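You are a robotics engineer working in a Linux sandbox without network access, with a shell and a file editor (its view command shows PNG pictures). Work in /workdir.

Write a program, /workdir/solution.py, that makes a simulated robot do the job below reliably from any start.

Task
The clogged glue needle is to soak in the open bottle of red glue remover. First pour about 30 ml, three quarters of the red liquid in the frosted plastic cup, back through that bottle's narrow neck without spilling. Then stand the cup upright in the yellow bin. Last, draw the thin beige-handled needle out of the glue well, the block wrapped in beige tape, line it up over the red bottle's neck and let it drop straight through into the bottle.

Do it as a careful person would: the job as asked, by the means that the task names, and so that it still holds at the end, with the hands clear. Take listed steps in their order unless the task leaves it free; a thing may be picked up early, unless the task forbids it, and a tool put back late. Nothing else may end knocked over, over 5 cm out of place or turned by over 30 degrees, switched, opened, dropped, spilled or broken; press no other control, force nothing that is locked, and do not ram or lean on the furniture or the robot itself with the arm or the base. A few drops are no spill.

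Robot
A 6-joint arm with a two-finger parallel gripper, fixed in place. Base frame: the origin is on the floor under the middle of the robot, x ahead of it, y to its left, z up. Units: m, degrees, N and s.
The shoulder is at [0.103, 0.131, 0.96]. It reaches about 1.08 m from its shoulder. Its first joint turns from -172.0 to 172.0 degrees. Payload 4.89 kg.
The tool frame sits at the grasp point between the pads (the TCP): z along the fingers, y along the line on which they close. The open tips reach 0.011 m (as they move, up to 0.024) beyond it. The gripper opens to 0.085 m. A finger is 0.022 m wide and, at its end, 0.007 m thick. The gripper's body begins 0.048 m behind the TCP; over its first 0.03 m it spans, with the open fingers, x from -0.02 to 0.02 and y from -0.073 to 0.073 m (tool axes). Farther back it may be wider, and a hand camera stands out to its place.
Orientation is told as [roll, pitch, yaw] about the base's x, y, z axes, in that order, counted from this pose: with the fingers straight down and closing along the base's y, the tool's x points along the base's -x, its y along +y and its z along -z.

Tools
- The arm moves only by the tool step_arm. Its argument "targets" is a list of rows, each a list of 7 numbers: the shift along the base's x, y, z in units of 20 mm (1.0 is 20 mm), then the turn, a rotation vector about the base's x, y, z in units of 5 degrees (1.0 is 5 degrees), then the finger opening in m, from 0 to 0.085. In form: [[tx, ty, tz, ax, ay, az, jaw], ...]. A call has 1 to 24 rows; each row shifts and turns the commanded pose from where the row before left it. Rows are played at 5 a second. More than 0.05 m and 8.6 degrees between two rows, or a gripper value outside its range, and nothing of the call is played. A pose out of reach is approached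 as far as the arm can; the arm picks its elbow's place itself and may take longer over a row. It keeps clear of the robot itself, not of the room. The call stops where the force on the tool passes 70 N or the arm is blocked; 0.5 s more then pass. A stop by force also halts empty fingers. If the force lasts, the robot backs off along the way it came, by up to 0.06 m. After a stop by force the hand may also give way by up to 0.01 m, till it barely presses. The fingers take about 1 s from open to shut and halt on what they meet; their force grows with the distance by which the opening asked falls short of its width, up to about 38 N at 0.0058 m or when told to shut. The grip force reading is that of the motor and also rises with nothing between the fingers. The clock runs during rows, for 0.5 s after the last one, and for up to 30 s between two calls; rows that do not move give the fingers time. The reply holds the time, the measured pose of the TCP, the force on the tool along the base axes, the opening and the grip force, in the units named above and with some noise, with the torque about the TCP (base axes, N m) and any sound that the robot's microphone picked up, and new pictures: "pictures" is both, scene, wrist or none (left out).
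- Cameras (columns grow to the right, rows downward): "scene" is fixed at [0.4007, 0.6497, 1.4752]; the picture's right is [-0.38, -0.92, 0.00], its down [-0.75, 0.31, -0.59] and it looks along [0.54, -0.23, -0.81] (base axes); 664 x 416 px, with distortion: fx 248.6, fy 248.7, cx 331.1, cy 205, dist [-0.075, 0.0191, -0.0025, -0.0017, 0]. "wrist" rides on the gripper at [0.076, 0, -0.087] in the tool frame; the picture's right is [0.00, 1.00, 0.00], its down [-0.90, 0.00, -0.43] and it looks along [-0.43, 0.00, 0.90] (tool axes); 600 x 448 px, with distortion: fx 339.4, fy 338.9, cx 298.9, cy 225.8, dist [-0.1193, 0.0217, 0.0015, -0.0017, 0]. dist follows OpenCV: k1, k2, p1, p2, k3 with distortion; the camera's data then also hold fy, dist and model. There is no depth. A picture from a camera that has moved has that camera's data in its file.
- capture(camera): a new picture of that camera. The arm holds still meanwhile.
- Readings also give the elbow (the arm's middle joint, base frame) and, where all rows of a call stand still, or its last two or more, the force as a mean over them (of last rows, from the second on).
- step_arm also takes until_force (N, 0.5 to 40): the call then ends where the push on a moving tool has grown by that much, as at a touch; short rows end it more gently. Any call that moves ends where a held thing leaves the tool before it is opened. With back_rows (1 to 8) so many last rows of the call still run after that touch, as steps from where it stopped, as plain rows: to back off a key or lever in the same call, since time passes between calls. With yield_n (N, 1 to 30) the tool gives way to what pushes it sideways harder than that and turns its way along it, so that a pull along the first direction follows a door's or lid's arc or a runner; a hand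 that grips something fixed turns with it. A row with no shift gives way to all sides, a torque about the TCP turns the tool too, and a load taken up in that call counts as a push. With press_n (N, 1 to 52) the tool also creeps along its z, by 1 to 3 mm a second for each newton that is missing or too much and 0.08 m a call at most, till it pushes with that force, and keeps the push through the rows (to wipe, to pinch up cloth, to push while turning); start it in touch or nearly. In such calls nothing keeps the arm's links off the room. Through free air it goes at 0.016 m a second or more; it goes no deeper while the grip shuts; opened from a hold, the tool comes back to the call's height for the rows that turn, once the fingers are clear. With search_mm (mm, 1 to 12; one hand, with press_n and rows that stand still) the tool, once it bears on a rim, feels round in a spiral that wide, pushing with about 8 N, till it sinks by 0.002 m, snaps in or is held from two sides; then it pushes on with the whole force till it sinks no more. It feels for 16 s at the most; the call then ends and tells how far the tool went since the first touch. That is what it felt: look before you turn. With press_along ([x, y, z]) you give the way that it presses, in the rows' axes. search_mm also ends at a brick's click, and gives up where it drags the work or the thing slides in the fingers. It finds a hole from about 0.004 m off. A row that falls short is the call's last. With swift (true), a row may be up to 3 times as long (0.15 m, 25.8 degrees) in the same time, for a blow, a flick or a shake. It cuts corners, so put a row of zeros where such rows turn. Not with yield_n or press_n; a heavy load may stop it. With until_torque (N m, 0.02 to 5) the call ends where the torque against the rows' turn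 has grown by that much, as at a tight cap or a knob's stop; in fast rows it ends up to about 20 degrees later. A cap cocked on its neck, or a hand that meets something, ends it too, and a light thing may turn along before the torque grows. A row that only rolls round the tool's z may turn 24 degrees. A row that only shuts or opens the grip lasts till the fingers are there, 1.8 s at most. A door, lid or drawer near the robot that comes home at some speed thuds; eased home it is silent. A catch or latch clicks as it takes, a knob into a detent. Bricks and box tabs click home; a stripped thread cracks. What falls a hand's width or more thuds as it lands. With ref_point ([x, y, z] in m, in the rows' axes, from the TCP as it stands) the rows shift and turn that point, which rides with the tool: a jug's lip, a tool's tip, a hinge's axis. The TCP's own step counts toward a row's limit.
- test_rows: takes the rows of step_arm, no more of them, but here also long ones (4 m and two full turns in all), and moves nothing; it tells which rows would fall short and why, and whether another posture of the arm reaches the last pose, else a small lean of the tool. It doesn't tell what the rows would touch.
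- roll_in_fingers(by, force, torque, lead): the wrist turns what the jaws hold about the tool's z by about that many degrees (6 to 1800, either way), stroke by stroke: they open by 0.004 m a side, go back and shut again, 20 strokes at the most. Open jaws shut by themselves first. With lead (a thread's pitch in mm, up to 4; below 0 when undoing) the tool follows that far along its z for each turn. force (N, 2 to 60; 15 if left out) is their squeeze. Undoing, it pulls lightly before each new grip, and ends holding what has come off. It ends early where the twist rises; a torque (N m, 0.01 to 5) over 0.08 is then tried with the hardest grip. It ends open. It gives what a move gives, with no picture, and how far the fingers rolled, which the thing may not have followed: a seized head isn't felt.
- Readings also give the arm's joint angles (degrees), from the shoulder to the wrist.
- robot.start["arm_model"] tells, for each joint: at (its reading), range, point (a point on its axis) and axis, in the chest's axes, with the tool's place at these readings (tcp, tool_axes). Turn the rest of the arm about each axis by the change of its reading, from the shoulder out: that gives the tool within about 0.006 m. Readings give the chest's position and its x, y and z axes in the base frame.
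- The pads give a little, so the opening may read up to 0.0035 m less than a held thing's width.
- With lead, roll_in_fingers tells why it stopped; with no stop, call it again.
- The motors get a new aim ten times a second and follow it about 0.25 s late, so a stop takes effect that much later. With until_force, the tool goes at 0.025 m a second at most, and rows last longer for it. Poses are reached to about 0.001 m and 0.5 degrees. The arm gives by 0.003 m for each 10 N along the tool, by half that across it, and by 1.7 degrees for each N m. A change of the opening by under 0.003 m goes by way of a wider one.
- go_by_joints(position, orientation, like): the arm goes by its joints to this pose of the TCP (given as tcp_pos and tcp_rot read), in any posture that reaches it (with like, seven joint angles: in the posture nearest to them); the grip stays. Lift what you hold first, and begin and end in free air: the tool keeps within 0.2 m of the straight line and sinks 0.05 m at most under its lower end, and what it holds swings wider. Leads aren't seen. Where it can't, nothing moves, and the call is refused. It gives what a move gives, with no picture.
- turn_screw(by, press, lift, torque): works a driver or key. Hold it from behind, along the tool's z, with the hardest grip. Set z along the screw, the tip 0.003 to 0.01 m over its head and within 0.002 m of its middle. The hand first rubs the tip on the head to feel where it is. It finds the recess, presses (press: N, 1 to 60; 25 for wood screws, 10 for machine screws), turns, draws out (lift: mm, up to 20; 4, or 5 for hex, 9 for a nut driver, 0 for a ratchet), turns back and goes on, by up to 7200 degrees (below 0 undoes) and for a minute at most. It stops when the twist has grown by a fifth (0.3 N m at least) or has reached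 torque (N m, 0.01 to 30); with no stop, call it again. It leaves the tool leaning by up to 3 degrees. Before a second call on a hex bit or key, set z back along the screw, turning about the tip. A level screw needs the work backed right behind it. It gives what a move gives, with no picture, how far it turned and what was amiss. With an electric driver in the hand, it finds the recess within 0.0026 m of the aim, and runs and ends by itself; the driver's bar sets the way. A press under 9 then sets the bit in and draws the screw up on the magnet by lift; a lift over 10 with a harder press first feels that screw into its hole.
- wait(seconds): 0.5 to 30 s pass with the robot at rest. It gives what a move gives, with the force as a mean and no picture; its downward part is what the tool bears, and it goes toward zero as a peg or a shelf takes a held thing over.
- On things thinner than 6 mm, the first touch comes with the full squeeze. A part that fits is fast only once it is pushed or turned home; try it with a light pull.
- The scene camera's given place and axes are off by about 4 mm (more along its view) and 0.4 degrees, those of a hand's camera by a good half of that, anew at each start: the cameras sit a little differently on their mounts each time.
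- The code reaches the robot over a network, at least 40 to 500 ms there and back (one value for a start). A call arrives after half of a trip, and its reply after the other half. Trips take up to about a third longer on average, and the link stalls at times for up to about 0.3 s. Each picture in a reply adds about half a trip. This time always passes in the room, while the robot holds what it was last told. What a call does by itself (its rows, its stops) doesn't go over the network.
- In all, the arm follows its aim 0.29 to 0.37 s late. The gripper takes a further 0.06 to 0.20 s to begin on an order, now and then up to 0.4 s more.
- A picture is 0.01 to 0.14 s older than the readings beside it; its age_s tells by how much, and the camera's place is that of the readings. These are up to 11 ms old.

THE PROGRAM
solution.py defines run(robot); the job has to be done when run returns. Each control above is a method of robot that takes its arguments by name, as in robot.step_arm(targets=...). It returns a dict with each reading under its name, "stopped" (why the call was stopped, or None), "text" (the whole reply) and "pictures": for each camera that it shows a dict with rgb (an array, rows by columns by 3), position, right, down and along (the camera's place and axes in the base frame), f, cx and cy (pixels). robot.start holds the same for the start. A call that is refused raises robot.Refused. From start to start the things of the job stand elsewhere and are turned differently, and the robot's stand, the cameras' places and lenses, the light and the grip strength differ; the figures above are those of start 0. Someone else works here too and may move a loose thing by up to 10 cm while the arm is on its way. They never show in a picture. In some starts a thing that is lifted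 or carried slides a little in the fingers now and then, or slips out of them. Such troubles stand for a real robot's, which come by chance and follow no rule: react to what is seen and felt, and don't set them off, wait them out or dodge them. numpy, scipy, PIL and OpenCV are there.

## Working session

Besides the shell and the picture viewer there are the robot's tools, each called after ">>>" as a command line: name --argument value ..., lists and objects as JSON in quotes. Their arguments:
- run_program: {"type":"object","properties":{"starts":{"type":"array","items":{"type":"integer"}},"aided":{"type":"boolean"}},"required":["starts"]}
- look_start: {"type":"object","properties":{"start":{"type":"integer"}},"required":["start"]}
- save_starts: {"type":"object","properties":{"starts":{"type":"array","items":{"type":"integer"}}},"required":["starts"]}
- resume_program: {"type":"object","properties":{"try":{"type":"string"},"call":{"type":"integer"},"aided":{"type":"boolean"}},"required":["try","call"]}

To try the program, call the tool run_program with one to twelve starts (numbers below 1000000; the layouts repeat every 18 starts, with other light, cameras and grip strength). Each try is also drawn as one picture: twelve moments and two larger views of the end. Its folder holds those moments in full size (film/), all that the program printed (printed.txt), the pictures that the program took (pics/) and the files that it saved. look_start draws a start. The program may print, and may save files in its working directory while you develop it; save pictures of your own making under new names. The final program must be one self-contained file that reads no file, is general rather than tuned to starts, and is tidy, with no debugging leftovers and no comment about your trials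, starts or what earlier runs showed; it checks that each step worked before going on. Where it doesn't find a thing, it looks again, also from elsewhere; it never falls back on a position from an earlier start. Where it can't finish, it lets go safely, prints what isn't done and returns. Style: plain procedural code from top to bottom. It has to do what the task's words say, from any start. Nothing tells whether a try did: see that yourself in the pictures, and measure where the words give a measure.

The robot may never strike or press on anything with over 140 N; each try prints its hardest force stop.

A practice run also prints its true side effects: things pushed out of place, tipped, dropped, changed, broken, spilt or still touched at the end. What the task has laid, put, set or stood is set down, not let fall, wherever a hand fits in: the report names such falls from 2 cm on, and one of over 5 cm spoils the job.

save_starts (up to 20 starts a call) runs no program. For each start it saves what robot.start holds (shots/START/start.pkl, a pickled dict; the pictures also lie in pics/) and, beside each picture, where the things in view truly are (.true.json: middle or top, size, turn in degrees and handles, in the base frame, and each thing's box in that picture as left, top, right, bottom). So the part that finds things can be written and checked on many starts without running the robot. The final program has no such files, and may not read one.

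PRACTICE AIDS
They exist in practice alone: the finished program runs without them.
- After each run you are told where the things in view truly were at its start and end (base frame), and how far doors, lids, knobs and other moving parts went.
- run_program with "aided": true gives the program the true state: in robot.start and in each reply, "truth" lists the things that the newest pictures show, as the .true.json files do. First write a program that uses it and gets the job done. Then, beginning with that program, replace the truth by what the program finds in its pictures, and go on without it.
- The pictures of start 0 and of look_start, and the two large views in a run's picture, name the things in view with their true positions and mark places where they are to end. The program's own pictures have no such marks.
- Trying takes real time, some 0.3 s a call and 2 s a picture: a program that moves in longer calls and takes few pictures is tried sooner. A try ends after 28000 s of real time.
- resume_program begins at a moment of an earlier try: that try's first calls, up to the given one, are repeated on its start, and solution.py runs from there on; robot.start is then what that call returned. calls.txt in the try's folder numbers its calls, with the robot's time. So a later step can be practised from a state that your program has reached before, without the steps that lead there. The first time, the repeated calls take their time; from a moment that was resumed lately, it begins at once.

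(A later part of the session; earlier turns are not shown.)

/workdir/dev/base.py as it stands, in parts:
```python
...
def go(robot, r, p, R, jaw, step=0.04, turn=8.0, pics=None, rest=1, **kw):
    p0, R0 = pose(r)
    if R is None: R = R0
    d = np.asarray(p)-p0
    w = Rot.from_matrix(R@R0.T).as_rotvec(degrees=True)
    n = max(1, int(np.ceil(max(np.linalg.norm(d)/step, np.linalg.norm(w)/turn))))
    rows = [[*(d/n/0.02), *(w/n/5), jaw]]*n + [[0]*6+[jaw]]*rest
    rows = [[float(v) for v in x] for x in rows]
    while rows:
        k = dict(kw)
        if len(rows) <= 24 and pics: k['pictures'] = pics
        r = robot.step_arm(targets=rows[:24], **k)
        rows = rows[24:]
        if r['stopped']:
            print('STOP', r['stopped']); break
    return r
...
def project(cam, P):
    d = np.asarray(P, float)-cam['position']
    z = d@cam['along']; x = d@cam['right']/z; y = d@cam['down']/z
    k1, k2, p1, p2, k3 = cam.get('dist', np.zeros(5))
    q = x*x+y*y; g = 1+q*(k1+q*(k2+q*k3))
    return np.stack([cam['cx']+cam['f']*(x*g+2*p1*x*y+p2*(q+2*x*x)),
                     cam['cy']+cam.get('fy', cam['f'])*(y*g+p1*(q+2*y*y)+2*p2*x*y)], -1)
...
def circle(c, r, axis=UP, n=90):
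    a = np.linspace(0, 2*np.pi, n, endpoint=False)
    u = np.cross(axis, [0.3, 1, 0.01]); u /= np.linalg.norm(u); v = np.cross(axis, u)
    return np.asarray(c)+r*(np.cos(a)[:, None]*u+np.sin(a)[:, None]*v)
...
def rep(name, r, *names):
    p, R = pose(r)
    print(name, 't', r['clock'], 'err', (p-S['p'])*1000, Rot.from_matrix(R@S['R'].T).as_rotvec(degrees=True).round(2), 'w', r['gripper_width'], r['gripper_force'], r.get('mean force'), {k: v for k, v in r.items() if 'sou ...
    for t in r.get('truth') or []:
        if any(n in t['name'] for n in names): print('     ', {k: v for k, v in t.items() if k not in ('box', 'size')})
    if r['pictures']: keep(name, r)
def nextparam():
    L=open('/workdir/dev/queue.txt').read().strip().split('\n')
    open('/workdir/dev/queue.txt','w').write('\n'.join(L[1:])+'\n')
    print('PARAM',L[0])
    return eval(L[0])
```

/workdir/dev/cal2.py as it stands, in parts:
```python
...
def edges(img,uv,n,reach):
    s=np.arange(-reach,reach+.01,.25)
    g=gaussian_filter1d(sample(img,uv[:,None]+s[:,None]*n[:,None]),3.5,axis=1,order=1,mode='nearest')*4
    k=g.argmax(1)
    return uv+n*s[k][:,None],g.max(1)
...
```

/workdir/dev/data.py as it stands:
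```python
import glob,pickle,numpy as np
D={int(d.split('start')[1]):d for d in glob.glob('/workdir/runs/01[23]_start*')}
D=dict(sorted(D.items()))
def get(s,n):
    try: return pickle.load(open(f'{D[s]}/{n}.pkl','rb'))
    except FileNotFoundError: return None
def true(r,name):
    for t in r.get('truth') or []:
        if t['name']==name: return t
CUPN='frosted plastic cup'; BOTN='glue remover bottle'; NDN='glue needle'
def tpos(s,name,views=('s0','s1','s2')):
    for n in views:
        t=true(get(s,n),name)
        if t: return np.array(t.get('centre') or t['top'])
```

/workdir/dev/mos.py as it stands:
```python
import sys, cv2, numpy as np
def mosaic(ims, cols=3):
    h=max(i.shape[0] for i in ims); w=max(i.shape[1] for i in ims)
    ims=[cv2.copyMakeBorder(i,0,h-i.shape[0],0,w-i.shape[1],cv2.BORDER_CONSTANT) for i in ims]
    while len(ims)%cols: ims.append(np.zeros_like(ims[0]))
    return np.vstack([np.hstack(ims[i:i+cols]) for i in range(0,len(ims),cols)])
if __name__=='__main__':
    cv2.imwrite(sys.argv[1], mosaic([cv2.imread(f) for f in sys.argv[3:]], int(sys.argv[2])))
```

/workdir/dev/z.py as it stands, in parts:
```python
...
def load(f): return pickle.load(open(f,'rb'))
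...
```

View /workdir/pics/m.png

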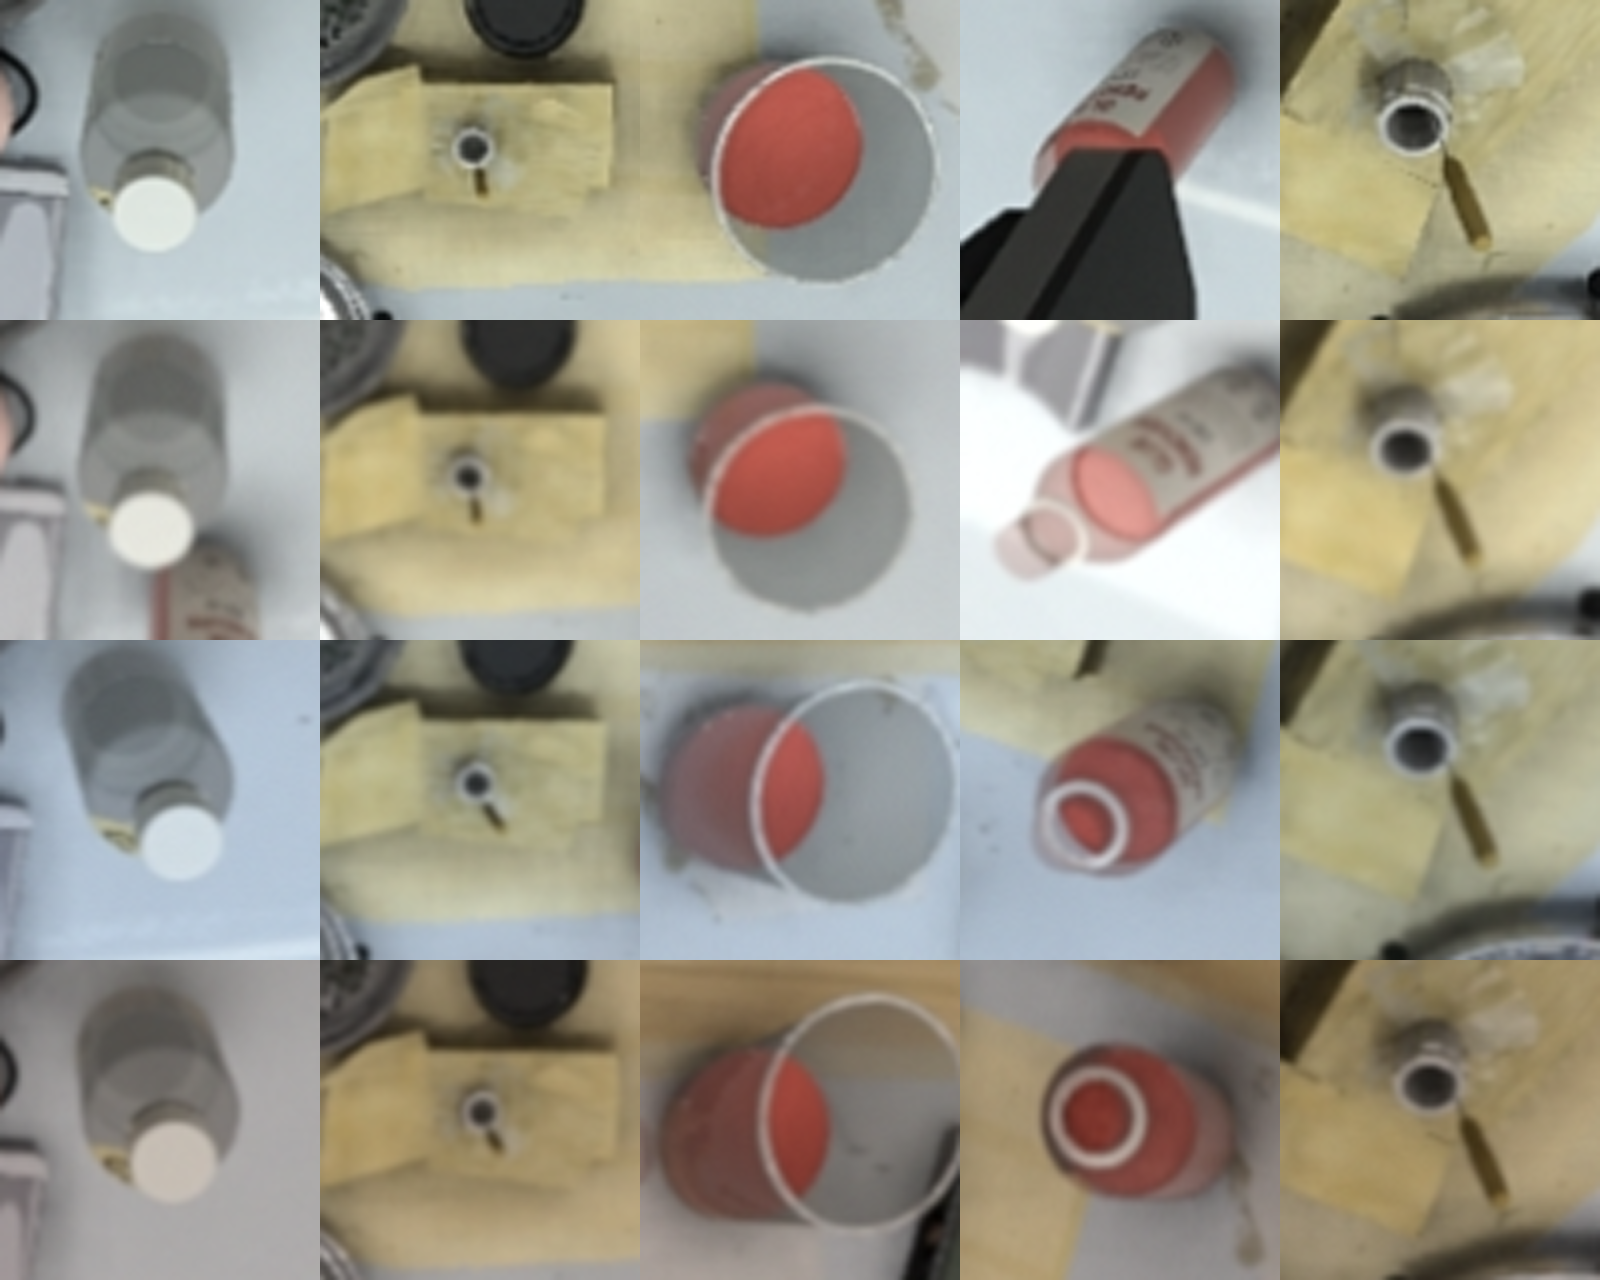

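```bash
cd /workdir; cat > src/10_head.py <<'E'
"""Pour three quarters of the cup into the remover bottle, bin the cup, drop the needle in the bottle.

Lengths are in metres, angles in degrees, volumes in millilitres. The hand's attitude is a heading and
a pitch: the fingers point along the heading, that far below level, with the camera on the upper side.
"""
import cv2
import numpy as np
from scipy.ndimage import gaussian_filter1d
from scipy.optimize import brentq, least_squares, minimize
from scipy.spatial.transform import Rotation

UP = np.array([0.0, 0.0, 1.0])
ORIGIN = np.zeros(3)

# The robot.
SHOULDER = np.array([0.06, 0.0, 0.96])
UPPER_ARM, FOREARM = 0.425, 0.392
WRIST_BACK, WRIST_LINK, WRIST_SIDE = 0.242, 0.1, 0.134
STRETCH = UPPER_ARM + FOREARM - 0.006
OPEN = 0.085
LENS = np.array([0.0757, 0.0, -0.087])
LENS_AXES = np.array([[0.0, 1.0, 0.0], [-0.9027, 0.0, -0.4303], [-0.4303, 0.0, 0.9027]])
HAND_BALLS = np.array([
    [0, 0.052, -0.06, 0.023], [0, -0.052, -0.06, 0.023], [0, 0.02, -0.068, 0.023],
    [0, -0.02, -0.068, 0.023], [0, 0.025, -0.1, 0.033], [0, -0.025, -0.1, 0.033],
    [0, 0, -0.125, 0.04], [0, 0, -0.17, 0.045], [0, 0, -WRIST_BACK, 0.065],
    [0.085, 0, -0.105, 0.035], [0.05, 0, -0.125, 0.03], [-0.052, 0, -0.125, 0.03]])

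# The bench, and the sizes of the things on it.
BENCH = 0.75
CARRY = BENCH + 0.24
CUP_HEIGHT, CUP_FLOOR = 0.086, 0.002
RIM_INNER, RIM_OUTER, CUP_FOOT = 0.0354, 0.0375, 0.0292
BOTTLE_RADIUS, NECK_RADIUS, NECK_TOP = 0.0235, 0.011, BENCH + 0.133
COLLAR_INNER, COLLAR_OUTER, COLLAR_DROP = 0.0107, 0.0135, 0.015
GLUE_RADIUS, GLUE_TOP = 0.028, BENCH + 0.126
BIN_WIDTH, BIN_LENGTH, BIN_HEIGHT, BIN_FLOOR = 0.15, 0.235, 0.125, BENCH + 0.004
WELL_MOUTH = BENCH + 0.039
NEEDLE_LENGTH, HANDLE_LENGTH = 0.068, 0.023

state = {}


class Unfinished(Exception):
    """A step can't be completed."""
E
cat > src/15_geo.py <<'E'


# Geometry

def unit(v):
    return v / np.linalg.norm(v, axis=-1, keepdims=True)


def level(heading):
    return np.array([np.cos(np.radians(heading)), np.sin(np.radians(heading)), 0.0])


def at_height(place, z):
    return np.array([place[0], place[1], z])


def bearing(place):
    return np.degrees(np.arctan2(place[1] - SHOULDER[1], place[0] - SHOULDER[0]))


def apart(a, b):
    return np.hypot(a[0] - b[0], a[1] - b[1])


def tool_axes(heading, pitch):
    cos, sin = level(pitch)[:2]
    x, z = level(heading) * sin + UP * cos, level(heading) * cos - UP * sin
    return np.column_stack([x, np.cross(z, x), z])


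def spokes(count):
    """Level unit vectors all round."""
    return np.array([level(360 * i / count) for i in range(count)])
E
cat > src/30_cam.py <<'E'


# Pictures

def project(view, points):
    x, y, z = np.moveaxis((points - view["place"]) @ view["axes"].T, -1, 0)
    z = np.maximum(z, 0.3 * np.hypot(x, y) + 1e-6)
    x, y = x / z, y / z
    k1, k2, p1, p2, k3 = view["dist"]
    q = x * x + y * y
    gain = 1 + q * (k1 + q * (k2 + q * k3))
    return np.stack([view["cx"] + view["f"] * (x * gain + 2 * p1 * x * y + p2 * (q + 2 * x * x)),
                     view["cy"] + view["fy"] * (y * gain + p1 * (q + 2 * y * y) + 2 * p2 * x * y)], -1)


def rays(view, pixels):
    lens = np.array([[view["f"], 0, view["cx"]], [0, view["fy"], view["cy"]], [0, 0, 1]])
    flat = cv2.undistortPointsIter(np.asarray(pixels, float).reshape(-1, 1, 2), lens, view["dist"],
                                   None, None, (cv2.TERM_CRITERIA_COUNT, 20, 0))[:, 0]
    return unit(np.column_stack([flat, np.ones(len(flat))]) @ view["axes"])


def on_plane(view, mask, z):
    """Where the marked pixels would lie at height z, as far as that is within the arm's range."""
    pixels = np.argwhere(mask & (view["free"] > 0))[:, ::-1]
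    if not len(pixels):
        return np.zeros((0, 3))
    ways = rays(view, pixels)
    ways = ways[ways[:, 2] < -0.1]
    points = view["place"] + ways * (z - view["place"][2]) / ways[:, 2:]
    return points[apart(points.T, SHOULDER) < 1.2]


def sample(image, pixels):
    grid = np.asarray(pixels, np.float32).reshape(-1, 2)
    padded = np.resize(grid, (len(grid) // 1000 + 1, 1000, 2))
    values = cv2.remap(image, padded, None, cv2.INTER_LINEAR, borderMode=cv2.BORDER_REPLICATE)
    return values.ravel()[:len(grid)].reshape(np.shape(pixels)[:-1])


def outline(view, points):
    return cv2.convexHull(np.clip(project(view, points), -3000, 3000).round().astype(np.int32))


def read_picture(reply):
    """The wrist picture as grey, red and yellow layers, with the part that the hand leaves free."""
    shot = reply["pictures"]["wrist"]
    axes = np.array([shot["right"], shot["down"], shot["along"]], float)
    tool = axes.T @ LENS_AXES
    view = {"axes": axes, "place": np.array(shot["position"]) + tool @ state["mount"], "tool": tool,
            "tcp": np.array(shot["position"]) - tool @ LENS, "width": reply["gripper_width"],
            "f": shot["f"], "fy": shot.get("fy", shot["f"]), "cx": shot["cx"], "cy": shot["cy"],
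            "dist": np.array(shot.get("dist", np.zeros(5)), float)}
    image = shot["rgb"] / state["white"]
    image = (image / max(np.percentile(image[::4, ::4].min(-1), 85), 0.5)).astype(np.float32)
    r, g, b = cv2.split(image)
    view["grey"] = (r + g + b) / 3
    view["pale"] = (g + b) / 2
    view["yellow"] = (g - b) / (g + b + 0.05)
    view["red"] = (r - g) / (r + g + 0.05) - 0.7 * np.maximum(view["yellow"], 0)
    view["free"] = np.zeros_like(r)
    view["free"][3:-20, 3:-3] = 1
    half, tip = view["width"] / 2, finger_tip(view["width"]) + 0.002
    finger = np.array([[0.012, half, tip], [-0.012, half - 0.001, tip], [0.012, half + 0.01, tip],
                       [0.018, half + 0.03, -0.022], [0.02, 0.075, -0.045], [0.02, 0.07, -0.07],
                       [-0.02, half / 2, -0.07], [-0.012, half - 0.001, tip - 0.04]])
    for part in [finger, finger * [1, -1, 1]] + state["held"]:
        cv2.fillConvexPoly(view["free"], outline(view, view["tcp"] + part @ tool.T), 0)
    return view


def finger_tip(width):
    """How far the tips reach beyond the TCP at this opening."""
    return np.interp(width, [0, 0.03, 0.06, OPEN], [0.0195, 0.019, 0.0145, 0.0065])


def find_edges(view, image, points, tangents, outward, reach, smooth=1.0):
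    """Near each model point, the strongest outward rise of the image: pixel, normal and strength."""
    pixels = project(view, points)
    normals = unit((project(view, points + 1e-4 * tangents) - pixels)[:, ::-1] * [-1, 1])
    normals *= np.sign(np.sum(normals * (project(view, points + 1e-4 * outward) - pixels), 1))[:, None]
    steps = np.arange(-reach - 3, reach + 3.1, 0.25)
    profiles = sample(image, pixels[:, None] + steps[:, None] * normals[:, None])
    rise = 4 * gaussian_filter1d(profiles, 4 * smooth, axis=1, order=1)[:, 12:-12]
    best = rise.argmax(1)
    strength = rise.max(1) * (best > 0) * (best < rise.shape[1] - 1)
    return pixels + normals * steps[12 + best][:, None], normals, strength


def edge_misfit(view, points, edges):
    return np.sum((project(view, points) - edges[0]) * edges[1], 1)
E
cat > dev/lib.py <<'E'
import glob,sys,time,pickle
sys.path.insert(0,'/workdir/dev')
for f in sorted(glob.glob('/workdir/src/*.py')): exec(compile(open(f).read(),f,'exec'))
from data import *
from mos import mosaic
np.set_printoptions(precision=4, suppress=True, linewidth=200)
state.update(mount=np.zeros(3),white=np.ones(3)*200,held=[])
def crop(im,cx,cy,h,s):
    return cv2.resize(cv2.getRectSubPix(im,(2*h,2*h),(cx-.5,cy-.5)),None,fx=s,fy=s,interpolation=cv2.INTER_CUBIC)
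def bgr(r): return np.ascontiguousarray(r['pictures']['wrist']['rgb'][...,::-1])
def over(r,pix,c=None,h=75,s=4,text=''):
    cx,cy=np.round(np.vstack(pix).mean(0)) if c is None else np.round(c)
    im=crop(bgr(r),cx,cy,h,s)
    for p,col in zip(pix,[(0,255,0),(255,0,0),(0,255,255),(255,0,255),(255,255,0)]*3):
        for u in ((p-[cx-h,cy-h]+.5)*s-.5).reshape(-1,2): cv2.circle(im,tuple(int(round(x)) for x in u),1,col,-1)
    cv2.putText(im,str(text),(5,20),0,0.6,(255,0,0),2)
    return im
def white(s):
    im=np.vstack([get(s,n)['pictures']['wrist']['rgb'][::4,::4].reshape(-1,3) for n in ('s0','s1','s2')]).astype(float)
    m=im.min(1); return np.median(im[(m>np.percentile(m,60))&(im.max(1)<250)],0)
E
cat > dev/t_mount.py <<'E'
from lib import *
M={}
for s in D:
    state.update(mount=np.zeros(3),white=white(s))
    c=at_height(tpos(s,CUPN),0.8356); O=spokes(72); T=np.cross(UP,O); out=[]
    for n in ('at','g1','g0'):
        v=read_picture(get(s,n)); x=np.zeros(3); 
        # coarse by ridge
        G=np.stack(np.meshgrid(*[np.arange(-8,8.1,1)/1000]*3),-1).reshape(-1,3)
        I=lambda r: sample(v['grey'],project(v,c+G[:,None]+r*O[::2]))
        x=G[np.clip(I(0.0363)-I(0.0345),-.1,.15).mean(1).argmax()]
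        for reach in (4,2):
            e=find_edges(v,v['grey'],c+x+RIM_INNER*O,T,O,reach); k=(e[2]>0.02)&(e[0][:,1]<425)
            f=least_squares(lambda x:edge_misfit(v,c+x+RIM_INNER*O,e)[k],x,loss='soft_l1',f_scale=.3,x_scale=.001); x=f.x
        out.append(-v['tool'].T@x)
    M[s]=out[0]
    print(s,*[(o*1000).round(1) for o in out],np.median(abs(f.fun)).round(2))
pickle.dump(M,open('/workdir/dev/mounts.pkl','wb')); A=np.array(list(M.values()))*1000; print(A.mean(0),A.std(0))
ims=[]
for s in (0,1,5,9):
    state.update(mount=M[s],white=white(s))
    for n in ('s1','n11'):
        r=get(s,n)
        if r is None: r=get(s,'n3')
        v=read_picture(r); h=v['width']/2; t=finger_tip(v['width'])
        P=np.vstack([np.linspace(a,b,8) for a,b in [((-.011,h,t),(-.011,h,t-.0375)),((-.011,h,t),(.011,h,t)),((.011,h,t),(.011,h+.0075,t)),((.011,h,t),(.011,h,t-.0375)),((.011,h+.0075,t),(.011,h+.0075,t-.0375))]])
        ims.append(over(r,[project(v,v['tcp']+P@v['tool'].T)],h=80,s=3))
cv2.imwrite('/workdir/pics/m.png',mosaic(ims,4))
E
python3 dev/t_mount.py
```

```text
0 [-3.1  0.9  7.7] [-3.  -0.4  7.1] [-1.5  1.   4.8] 0.26
1 [ 0.4  1.8 -1.9] [ 0.9  2.2 -0.9] [ 3.1  2.7 -5. ] 0.24
2 [0.1 2.1 3. ] [-1.   2.8  6.1] [0.5 2.6 3.1] 0.24
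3 [0.2 1.1 5.3] [-1.4  0.1  5. ] [-0.1  1.4  2.7] 0.26
4 [-2.6  0.6  3.5] [-2.1  1.4  3.4] [-0.8  1.  -0.1] 0.23
5 [-2.3  1.3 -0.3] [-2.5  1.9  0.1] [-1.1  1.3 -3. ] 0.23
6 [-1.5  1.4  1.9] [-2.7  0.1  2.2] [-1.1  1.5 -0.7] 0.25
7 [ 0.3  1.8 -2.3] [ 0.8  0.7 -2.9] [ 3.1  2.5 -5.9] 0.27
8 [-1.4  1.8  4.3] [-1.2  2.8  4.7] [0.1 2.7 0.7] 0.24
9 [-0.3  0.7 -0.7] [ 0.2  0.6 -0.8] [ 0.4  0.4 -1.1] 0.23
10 [-3.9  1.8  5. ] [-3.7  0.9  4.6] [-1.9  1.8  1.8] 0.26
11 [-1.9 -1.8  3.3] [-1.2 -2.7  3.1] [-0.1 -1.5 -0.4] 0.25
12 [ 1.  -0.7 -0.6] [ 0.6 -0.9  1.7] [ 1.2 -0.1  0.3] 0.25
13 [0.5 0.9 5.6] [-1.2  0.3  6.1] [0.2 0.8 2.6] 0.23
14 [-4.1  2.2  2.8] [-4.   1.1  2.7] [-2.   2.9 -0.4] 0.28
15 [-2.7  0.9  5.7] [-3.3  1.3  7.4] [-0.8  0.9  2.6] 0.35
16 [-1.8  3.   0.3] [-1.6  1.9 -0.2] [-0.4  3.3 -3.5] 0.27
17 [-2.2  1.9  0.2] [-2.8  2.3  1.2] [-1.1  2.5 -3.1] 0.24
[-1.39    1.2031  2.3729] [1.5437 1.0678 2.8573]
```

View /workdir/pics/m.png

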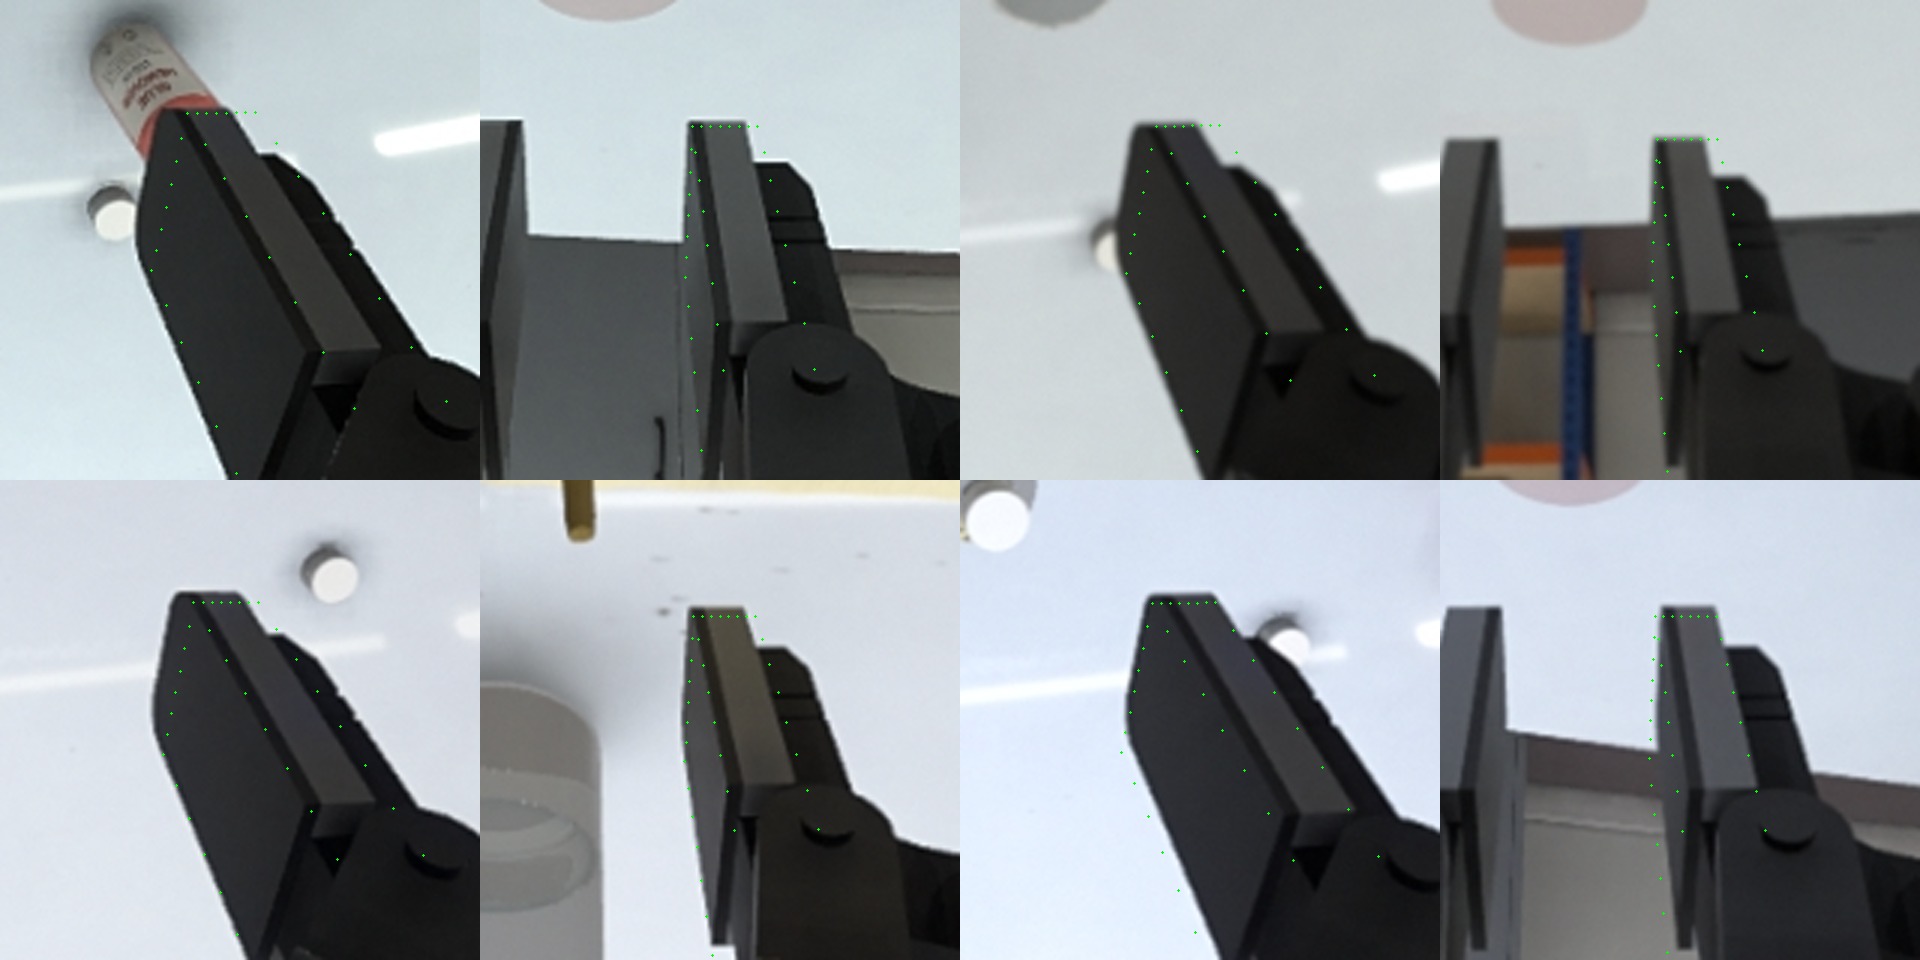

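```bash
cd /workdir; cat > dev/t_fing.py <<'E'
from lib import *
M=pickle.load(open('/workdir/dev/mounts.pkl','rb'))
def model(h,t,xf=-.011,th=.0075,h2=None):
    P=[];T=[];O=[]
    for sg in (-1,1):
        m=np.array([1,sg,1])
        for a,b,o,n in [((xf,h,t-.004),(xf,h,t-.03),(0,-1,0),12),((.007,h,t),(-.007,h,t),(0,-1,0),8),((.011,h+.0015,t),(.011,h+.006,t),(0,0,1),8),((.011,h+th,t-.002),(.011,h+th,t-.006),(0,1,0),6)]:
            P.append(np.linspace(a,b,n)*m); T+=[unit(np.subtract(b,a))*m]*n; O+=[o*m]*n
    return np.vstack(P),np.array(T),np.array(O,float)
obs={};F={}
for s in D:
    state.update(mount=np.zeros(3),white=white(s))
    V=[read_picture(get(s,n)) for n in ('s0','s1','s2')]
    img=np.minimum(np.max([v['grey'] for v in V],0),0.8)
    v=dict(V[0],place=LENS,axes=LENS_AXES); P,T,O=model(.0425,.0065); x=np.zeros(3)
    for reach in (22,8,4):
        e=find_edges(v,img,P-x,T,O,reach); k=e[2]>0.05
        f=least_squares(lambda x:edge_misfit(v,P-x,e)[k],x,loss='soft_l1',f_scale=1,x_scale=.001); x=f.x
    obs[s]=(v,e,k); F[s]=x
    r=edge_misfit(v,P-x,e).reshape(2,-1).mean(0)
    print(s,v['f'],v['cx'],V[0]['width'],(x*1000).round(1),((x-M[s])*1000).round(1),k.sum(),r[[0,5,11,12,19,22,30]].round(1))
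A=np.array(list(F.values()))*1000; B=A-np.array(list(M.values()))*1000; print(A.mean(0),A.std(0),B.mean(0),B.std(0))
ims=[]
for s in (0,1,9,12):
    state.update(mount=M[s],white=white(s)); r=get(s,'at'); v=read_picture(r); c=at_height(tpos(s,CUPN),0.8356)
    ims.append(over(r,[project(v,c+RIM_INNER*spokes(72))],h=150,s=3))
cv2.imwrite('/workdir/pics/m.png',mosaic(ims,2))
E
python3 dev/t_fing.py
```

```text
0 339.4 298.9 0.0853 [-0.1  1.   2.1] [ 3.   0.1 -5.5] 68 [ 2.   2.1  2.3 -1.7 -0.5  0.7  0.2]
1 339.4 298.9 0.0851 [ 3.6  1.9 -6.9] [ 3.2  0.1 -5. ] 68 [ 2.4  2.7  2.9 -1.1  0.2  0.6  1. ]
2 339.4 298.9 0.0852 [1.1 0.9 0.2] [ 1.  -1.2 -2.8] 68 [ 1.9  2.1  2.5 -1.5 -0.5  0.8  0.3]
3 339.4 298.9 0.0853 [ 0.1  0.6 -0.3] [-0.1 -0.4 -5.6] 68 [ 2.   2.1  2.2 -1.5 -0.5  0.9  0.3]
4 339.4 298.9 0.0853 [-1.2  0.9 -2.6] [ 1.4  0.3 -6.1] 68 [ 2.   2.1  2.2 -1.5 -0.4  1.   0.5]
5 339.4 298.9 0.0853 [-0.8  1.3 -5.2] [ 1.5 -0.  -4.9] 68 [ 2.1  2.3  2.2 -1.4 -0.3  0.6  0.4]
6 339.4 298.9 0.0852 [-1.3  0.7 -3.3] [ 0.2 -0.8 -5.2] 68 [ 2.4  2.5  2.8 -1.2 -0.1  0.8  0.6]
7 339.4 298.9 0.0851 [ 3.4  1.9 -7.9] [ 3.   0.1 -5.6] 68 [ 2.5  2.6  2.7 -1.1  0.   0.5  0.9]
8 339.4 298.9 0.0851 [ 1.1  1.7 -1.2] [ 2.5 -0.1 -5.5] 68 [ 2.1  2.4  2.5 -1.4 -0.2  0.7  0.5]
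9 339.4 298.9 0.0852 [ 0.2 -0.4 -3.4] [ 0.5 -1.  -2.7] 68 [ 2.1  2.4  2.5 -1.4 -0.2  0.9  0.6]
10 339.4 298.9 0.0851 [-2.5  1.6 -1.1] [ 1.4 -0.2 -6.1] 68 [ 2.5  2.7  2.9 -1.2 -0.2  0.8  0.5]
11 339.4 298.9 0.0854 [ 0.2 -1.6 -2. ] [ 2.1  0.2 -5.3] 68 [ 2.4  2.8  2.8 -1.3 -0.1  0.8  0.6]
12 339.4 298.9 0.0853 [ 1.4 -1.4 -1.9] [ 0.4 -0.8 -1.3] 68 [ 2.2  2.5  2.6 -1.2 -0.2  0.8  0.6]
13 339.4 298.9 0.0851 [1.3 0.9 0. ] [ 0.8 -0.1 -5.6] 68 [ 1.9  2.   2.1 -1.8 -0.4  0.8  0.4]
14 339.4 298.9 0.0852 [-0.9  1.6 -2.3] [ 3.2 -0.6 -5.1] 68 [ 2.1  2.4  2.7 -1.4 -0.4  0.9  0.5]
15 339.4 298.9 0.0853 [0.1 1.  0.5] [ 2.8  0.1 -5.3] 68 [ 2.   2.3  2.5 -1.3 -0.2  1.2  0.6]
16 339.4 298.9 0.0853 [ 0.3  3.  -5.1] [ 2.1 -0.1 -5.4] 68 [ 2.5  2.6  2.9 -0.8 -0.1  0.7  0.9]
17 339.4 298.9 0.0851 [-0.9  1.  -4.9] [ 1.3 -0.9 -5.1] 68 [ 2.5  2.8  2.9 -1.2  0.   0.6  0.6]
[ 0.2887  0.9177 -2.5061] [1.5032 1.0991 2.6079] [ 1.6786 -0.2854 -4.879 ] [1.058  0.4532 1.2467]
```

View /workdir/pics/m.png

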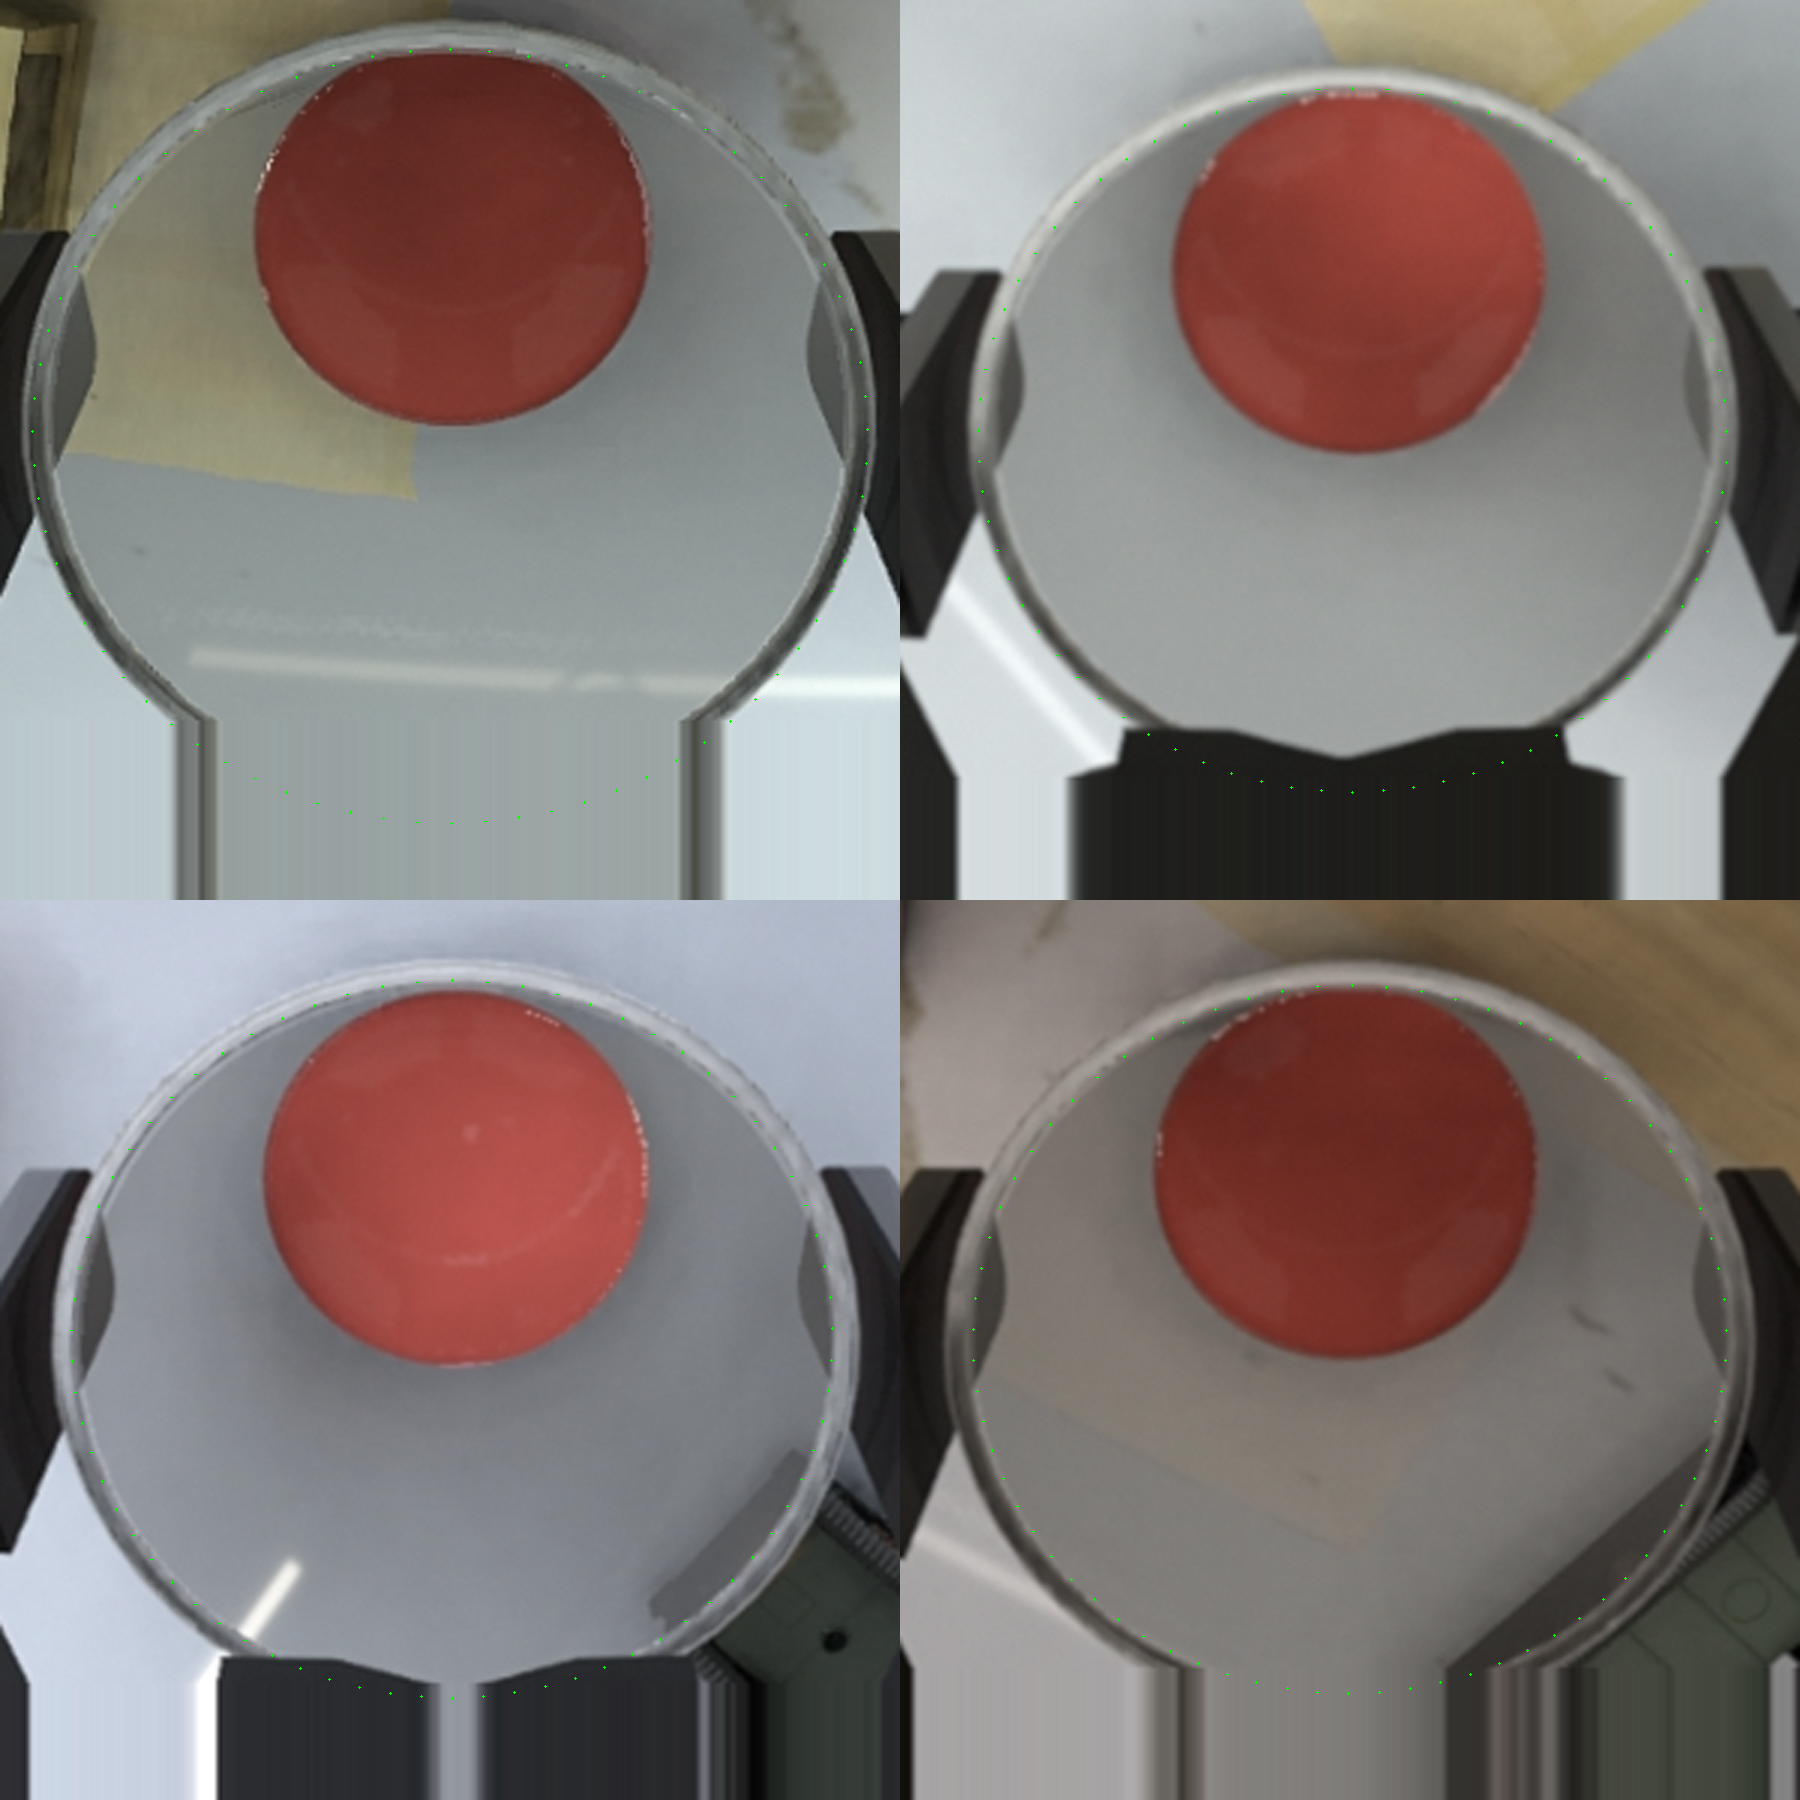

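```bash
cd /workdir; python3 - <<'E'
s=open('src/30_cam.py').read()
s=s[:s.index('def find_edges')]+'''def edge_pixels(view, edges):
    return project(view, np.vstack([edge[0] for edge in edges]))


def edge_evidence(view, edges, usable, steps):
    """Normals of the edges in the picture, and how much like that edge the picture looks along each."""
    normals, evidence = [], []
    for points, layer, sign, inside in edges:
        pixels = project(view, points)
        across = unit(np.gradient(pixels, axis=0)[:, ::-1] * [-1, 1] + 1e-9)
        across *= np.sign(np.sum(across * (pixels - project(view, inside))))
        profiles = sample(view[layer], pixels[:, None] + steps[:, None] * across[:, None])
        rise = gaussian_filter1d(profiles, 3.5, axis=1, order=1) * 4 / EDGE_CONTRAST[layer]
        rise = np.maximum(sign * rise, 0) if sign else np.abs(rise)
        normals.append(across)
        evidence.append(rise / (1 + rise))
    seen = sample(usable, edge_pixels(view, edges)) > 0.5
    return np.vstack(normals)[seen], np.vstack(evidence)[seen], seen


def fit_edges(view, model, guess, spread, usable=None):
    """Fit a model to the picture; gives its parameters and a score from 0 to 1.

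    model(parameters) lists edges as (points, layer, sign, inside). The sign tells whether the layer
    rises (1), falls (-1) or does either (0) across the edge, going away from the point inside.
    """
    usable = view["free"] if usable is None else usable
    guess, spread = np.array(guess, float), np.array(spread, float)
    random = np.random.default_rng(0)
    steps = np.arange(-40, 40.1, 0.25)
    best = np.zeros(len(guess))
    for scatter, blurs in ((1.0, (3, 3, 2, 2, 1.5, 1, 1)), (0.2, (1.5, 1, 1, 0.6, 0.3, 0.1)), (0.04, (0.1,) * 6)):
        edges = model(guess + best * spread)
        normals, evidence, seen = edge_evidence(view, edges, usable, steps)
        if seen.mean() < 0.3:
            return guess, 0.0
        pixels = edge_pixels(view, edges)
        slopes = [np.sum((edge_pixels(view, model(guess + (best + nudge) * spread)) - pixels)[seen] * normals, 1)
                  for nudge in 0.02 * np.eye(len(guess))]
        shifts = scatter * random.normal(size=(1500, len(guess)))
        for blur in blurs:
            index = np.clip((shifts @ slopes / 0.02 - steps[0]) * 4 + 0.5, 0, len(steps) - 1).astype(int)
            match = gaussian_filter1d(evidence, 4 * blur, axis=1)[np.arange(len(evidence)), index]
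            order = np.argsort(0.1 * np.sum((best + shifts) ** 2, 1) - match.sum(1))
            elite = shifts[order[:40]]
            shifts = np.vstack([elite, np.tile(elite, (15, 1))
                                + random.normal(size=(600, 40)) @ (elite - elite.mean(0)) / 9])
        best = best + elite[0]
    return guess + best * spread, float(match[order[0]].mean())


def band_edges(view, points, thickness, inside):
    """Both outlines of a round wire that runs along the points."""
    aside = unit(np.cross(np.gradient(points, axis=0), points - view["place"])) * thickness / 2
    return [(points + aside, "pale", 0, inside), (points - aside, "pale", 0, inside)]


def calibrate(replies):
    """Find the camera's colour cast from the white bench, and its seat on the mount from the open fingers."""
    colours = np.vstack([reply["pictures"]["wrist"]["rgb"][::4, ::4].reshape(-1, 3) for reply in replies])
    colours = colours[colours.max(1) < 250]
    state["white"] = np.median(colours[colours.min(1) >= np.percentile(colours.min(1), 65)], 0)
    views = [read_picture(reply) for reply in replies]
    brightest = np.minimum(np.max([view["grey"] for view in views], 0), 0.8)
    view = dict(views[0], place=LENS, axes=LENS_AXES, grey=brightest / 4)

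    def fingers(mount):
        return [(np.linspace(a, b, 10) * [1, side, 1] - mount, "grey", 1, np.array([0.003, side * 0.045, -0.003]) - mount)
                for a, b in FINGER_EDGES for side in (-1, 1)]

    mount, score = fit_edges(view, fingers, ORIGIN, [0.002, 0.002, 0.004], np.ones_like(brightest))
    if score > 0.3:
        state["mount"] = mount
    return score
'''
open('src/30_cam.py','w').write(s)
s=open('src/10_head.py').read()
s=s.replace("HAND_BALLS =","""FINGER_EDGES = np.array([
    [[-11, 42.5, 2.5], [-11, 42.5, -23.5]], [[7, 41.4, 6.5], [-7, 41.6, 6.5]],
    [[11, 43, 7], [11, 47.5, 7]], [[11, 48.6, 4.5], [11, 48.6, 0.5]]]) / 1000
EDGE_CONTRAST = {"grey": 0.03, "pale": 0.03, "red": 0.015, "yellow": 0.04}
HAND_BALLS =""")
open('src/10_head.py','w').write(s)
E
cat > dev/t_fing.py <<'E'
from lib import *
F={};M={};ims=[]
for s in D:
    state.update(mount=np.zeros(3)); t=time.time()
    sc=calibrate([get(s,n) for n in ('s0','s1','s2')]); F[s]=state['mount']; t=time.time()-t
    c=at_height(tpos(s,CUPN),0.8348); O=spokes(72); out=[]
    for n in ('at','g1','g0'):
        r=get(s,n); v=read_picture(r); us=np.zeros_like(v['free']); us[3:-25,3:-3]=1
        m=lambda x: band_edges(v,c+x+0.0364*O,0.0024,c)
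        x,q=fit_edges(v,m,ORIGIN,[.003]*3,us); out.append(-v['tool'].T@x)
        if n=='at':
            m2=lambda y:[(c+x+[0,0,y[0]]+y[1]*O,'red',-1,c-UP*.07)]
            y,q2=fit_edges(v,m2,[-0.069,0.03],[.003,.002],us)
            if s in (0,1,9,12): ims.append(over(r,[edge_pixels(v,m(x)),edge_pixels(v,m2(y))],h=150,s=3))
    M[s]=np.r_[np.ravel(out),y]
    print(s,round(sc,2),round(t,2),(F[s]*1000).round(1),*[(o*1000).round(1) for o in out],round(q,2),(y*1000).round(1))
for X in (F,M):
    A=np.array(list(X.values()))*1000; print(A.mean(0).round(2),A.std(0).round(2))
cv2.imwrite('/workdir/pics/m.png',mosaic(ims,2))
E
python3 dev/t_fing.py
```

```text
0 0.57 0.07 [-1.3  1.   4.1] [-0.4  0.1  1.2] [-0.6 -0.1  1.2] [ 0.  -0.2  0.8] 0.63 [-68.5  30. ]
1 0.57 0.06 [ 2.2  1.8 -4.3] [-0.4 -0.1  0.1] [ 0.2  0.1 -0.2] [ 1.1  0.5 -1.2] 0.6 [-68.9  30.3]
2 0.57 0.06 [-0.1  1.   2.3] [0.1 0.8 1.2] [0.9 1.1 0.9] [0.9 1.7 0.8] 0.64 [-66.1  29.8]
3 0.57 0.05 [-1.1  0.7  1.7] [1.2 0.5 1.7] [1.4 0.9 0.8] [1.1 1.  1.6] 0.62 [-69.4  30.4]
4 0.56 0.06 [-2.4  0.9 -0.4] [ 0.9 -0.3  1.5] [ 1.9 -0.1  0.8] [1.5 0.3 0.9] 0.64 [-68.6  30.4]
5 0.58 0.06 [-2.   1.3 -2.9] [ 0.3 -0.6  1.1] [ 0.9 -0.1  0.5] [1.2 0.2 0.1] 0.62 [-68.   30.3]
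6 0.57 0.05 [-2.6  0.6 -0.9] [0.4 0.7 1.1] [0.7 0.9 1.9] [ 2.4  0.8 -2.4] 0.58 [-69.   30.3]
7 0.58 0.05 [ 1.9  1.9 -5.4] [-0.1 -0.   0.6] [0.2 0.5 1.2] [ 1.8  0.4 -2.4] 0.6 [-69.1  30.3]
8 0.58 0.05 [-0.2  1.6  1. ] [-0.2  0.2  1.1] [0.7 0.9 0.3] [ 0.7  0.9 -0.4] 0.61 [-67.7  30. ]
9 0.57 0.05 [-1.1 -0.4 -1.1] [0.8 0.8 1.4] [1.7 1.1 0.7] [ 5.   0.  -4.2] 0.6 [-68.3  30.3]
10 0.57 0.05 [-3.8  1.6  1.1] [1.2 0.5 1.6] [1.1 1.1 2.1] [ 2.8  0.  -2.1] 0.58 [-69.7  30.4]
11 0.57 0.05 [-1.2 -1.6  0.3] [ 0.3 -0.2  1.3] [0.5 0.  1.4] [ 0.9 -0.1  0.2] 0.58 [-69.4  30.4]
12 0.58 0.05 [ 0.1 -1.4  0.2] [0.1 0.8 1.1] [0.6 1.1 1.8] [1.2 1.  0. ] 0.6 [-68.5  30.1]
13 0.57 0.06 [0.1 0.9 1.9] [0.6 0.1 1.7] [0.2 0.1 1.1] [ 0.2 -0.1  1.5] 0.63 [-69.9  30.5]
14 0.57 0.05 [-2.2  1.6 -0.1] [-0.6  0.7  0.5] [-0.4  1.   0.3] [-0.1  1.5  0.9] 0.58 [-68.9  30.4]
15 0.55 0.05 [-1.1  1.   2.6] [-0.4 -0.3  1.1] [ 0.  -0.2  0.9] [ 0.5 -0.   0.3] 0.61 [-68.5  30.2]
16 0.57 0.05 [-1.1  2.9 -2.5] [0.4 0.1 0.8] [0.1 0.4 1.3] [ 1.   0.1 -1.6] 0.57 [-70.6  30.6]
17 0.57 0.06 [-2.2  0.9 -2.4] [1.1 0.6 0.6] [ 1.1  1.1 -0. ] [ 1.3  1.3 -0.8] 0.6 [-71.3  30.9]
[-0.99  0.9  -0.27] [1.47 1.07 2.43]
[  0.29   0.24   1.09   0.62   0.54   0.95   1.31   0.53  -0.45 -68.91  30.31] [0.56 0.44 0.42 0.65 0.51 0.61 1.15 0.57 1.54 1.09 0.24]
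```

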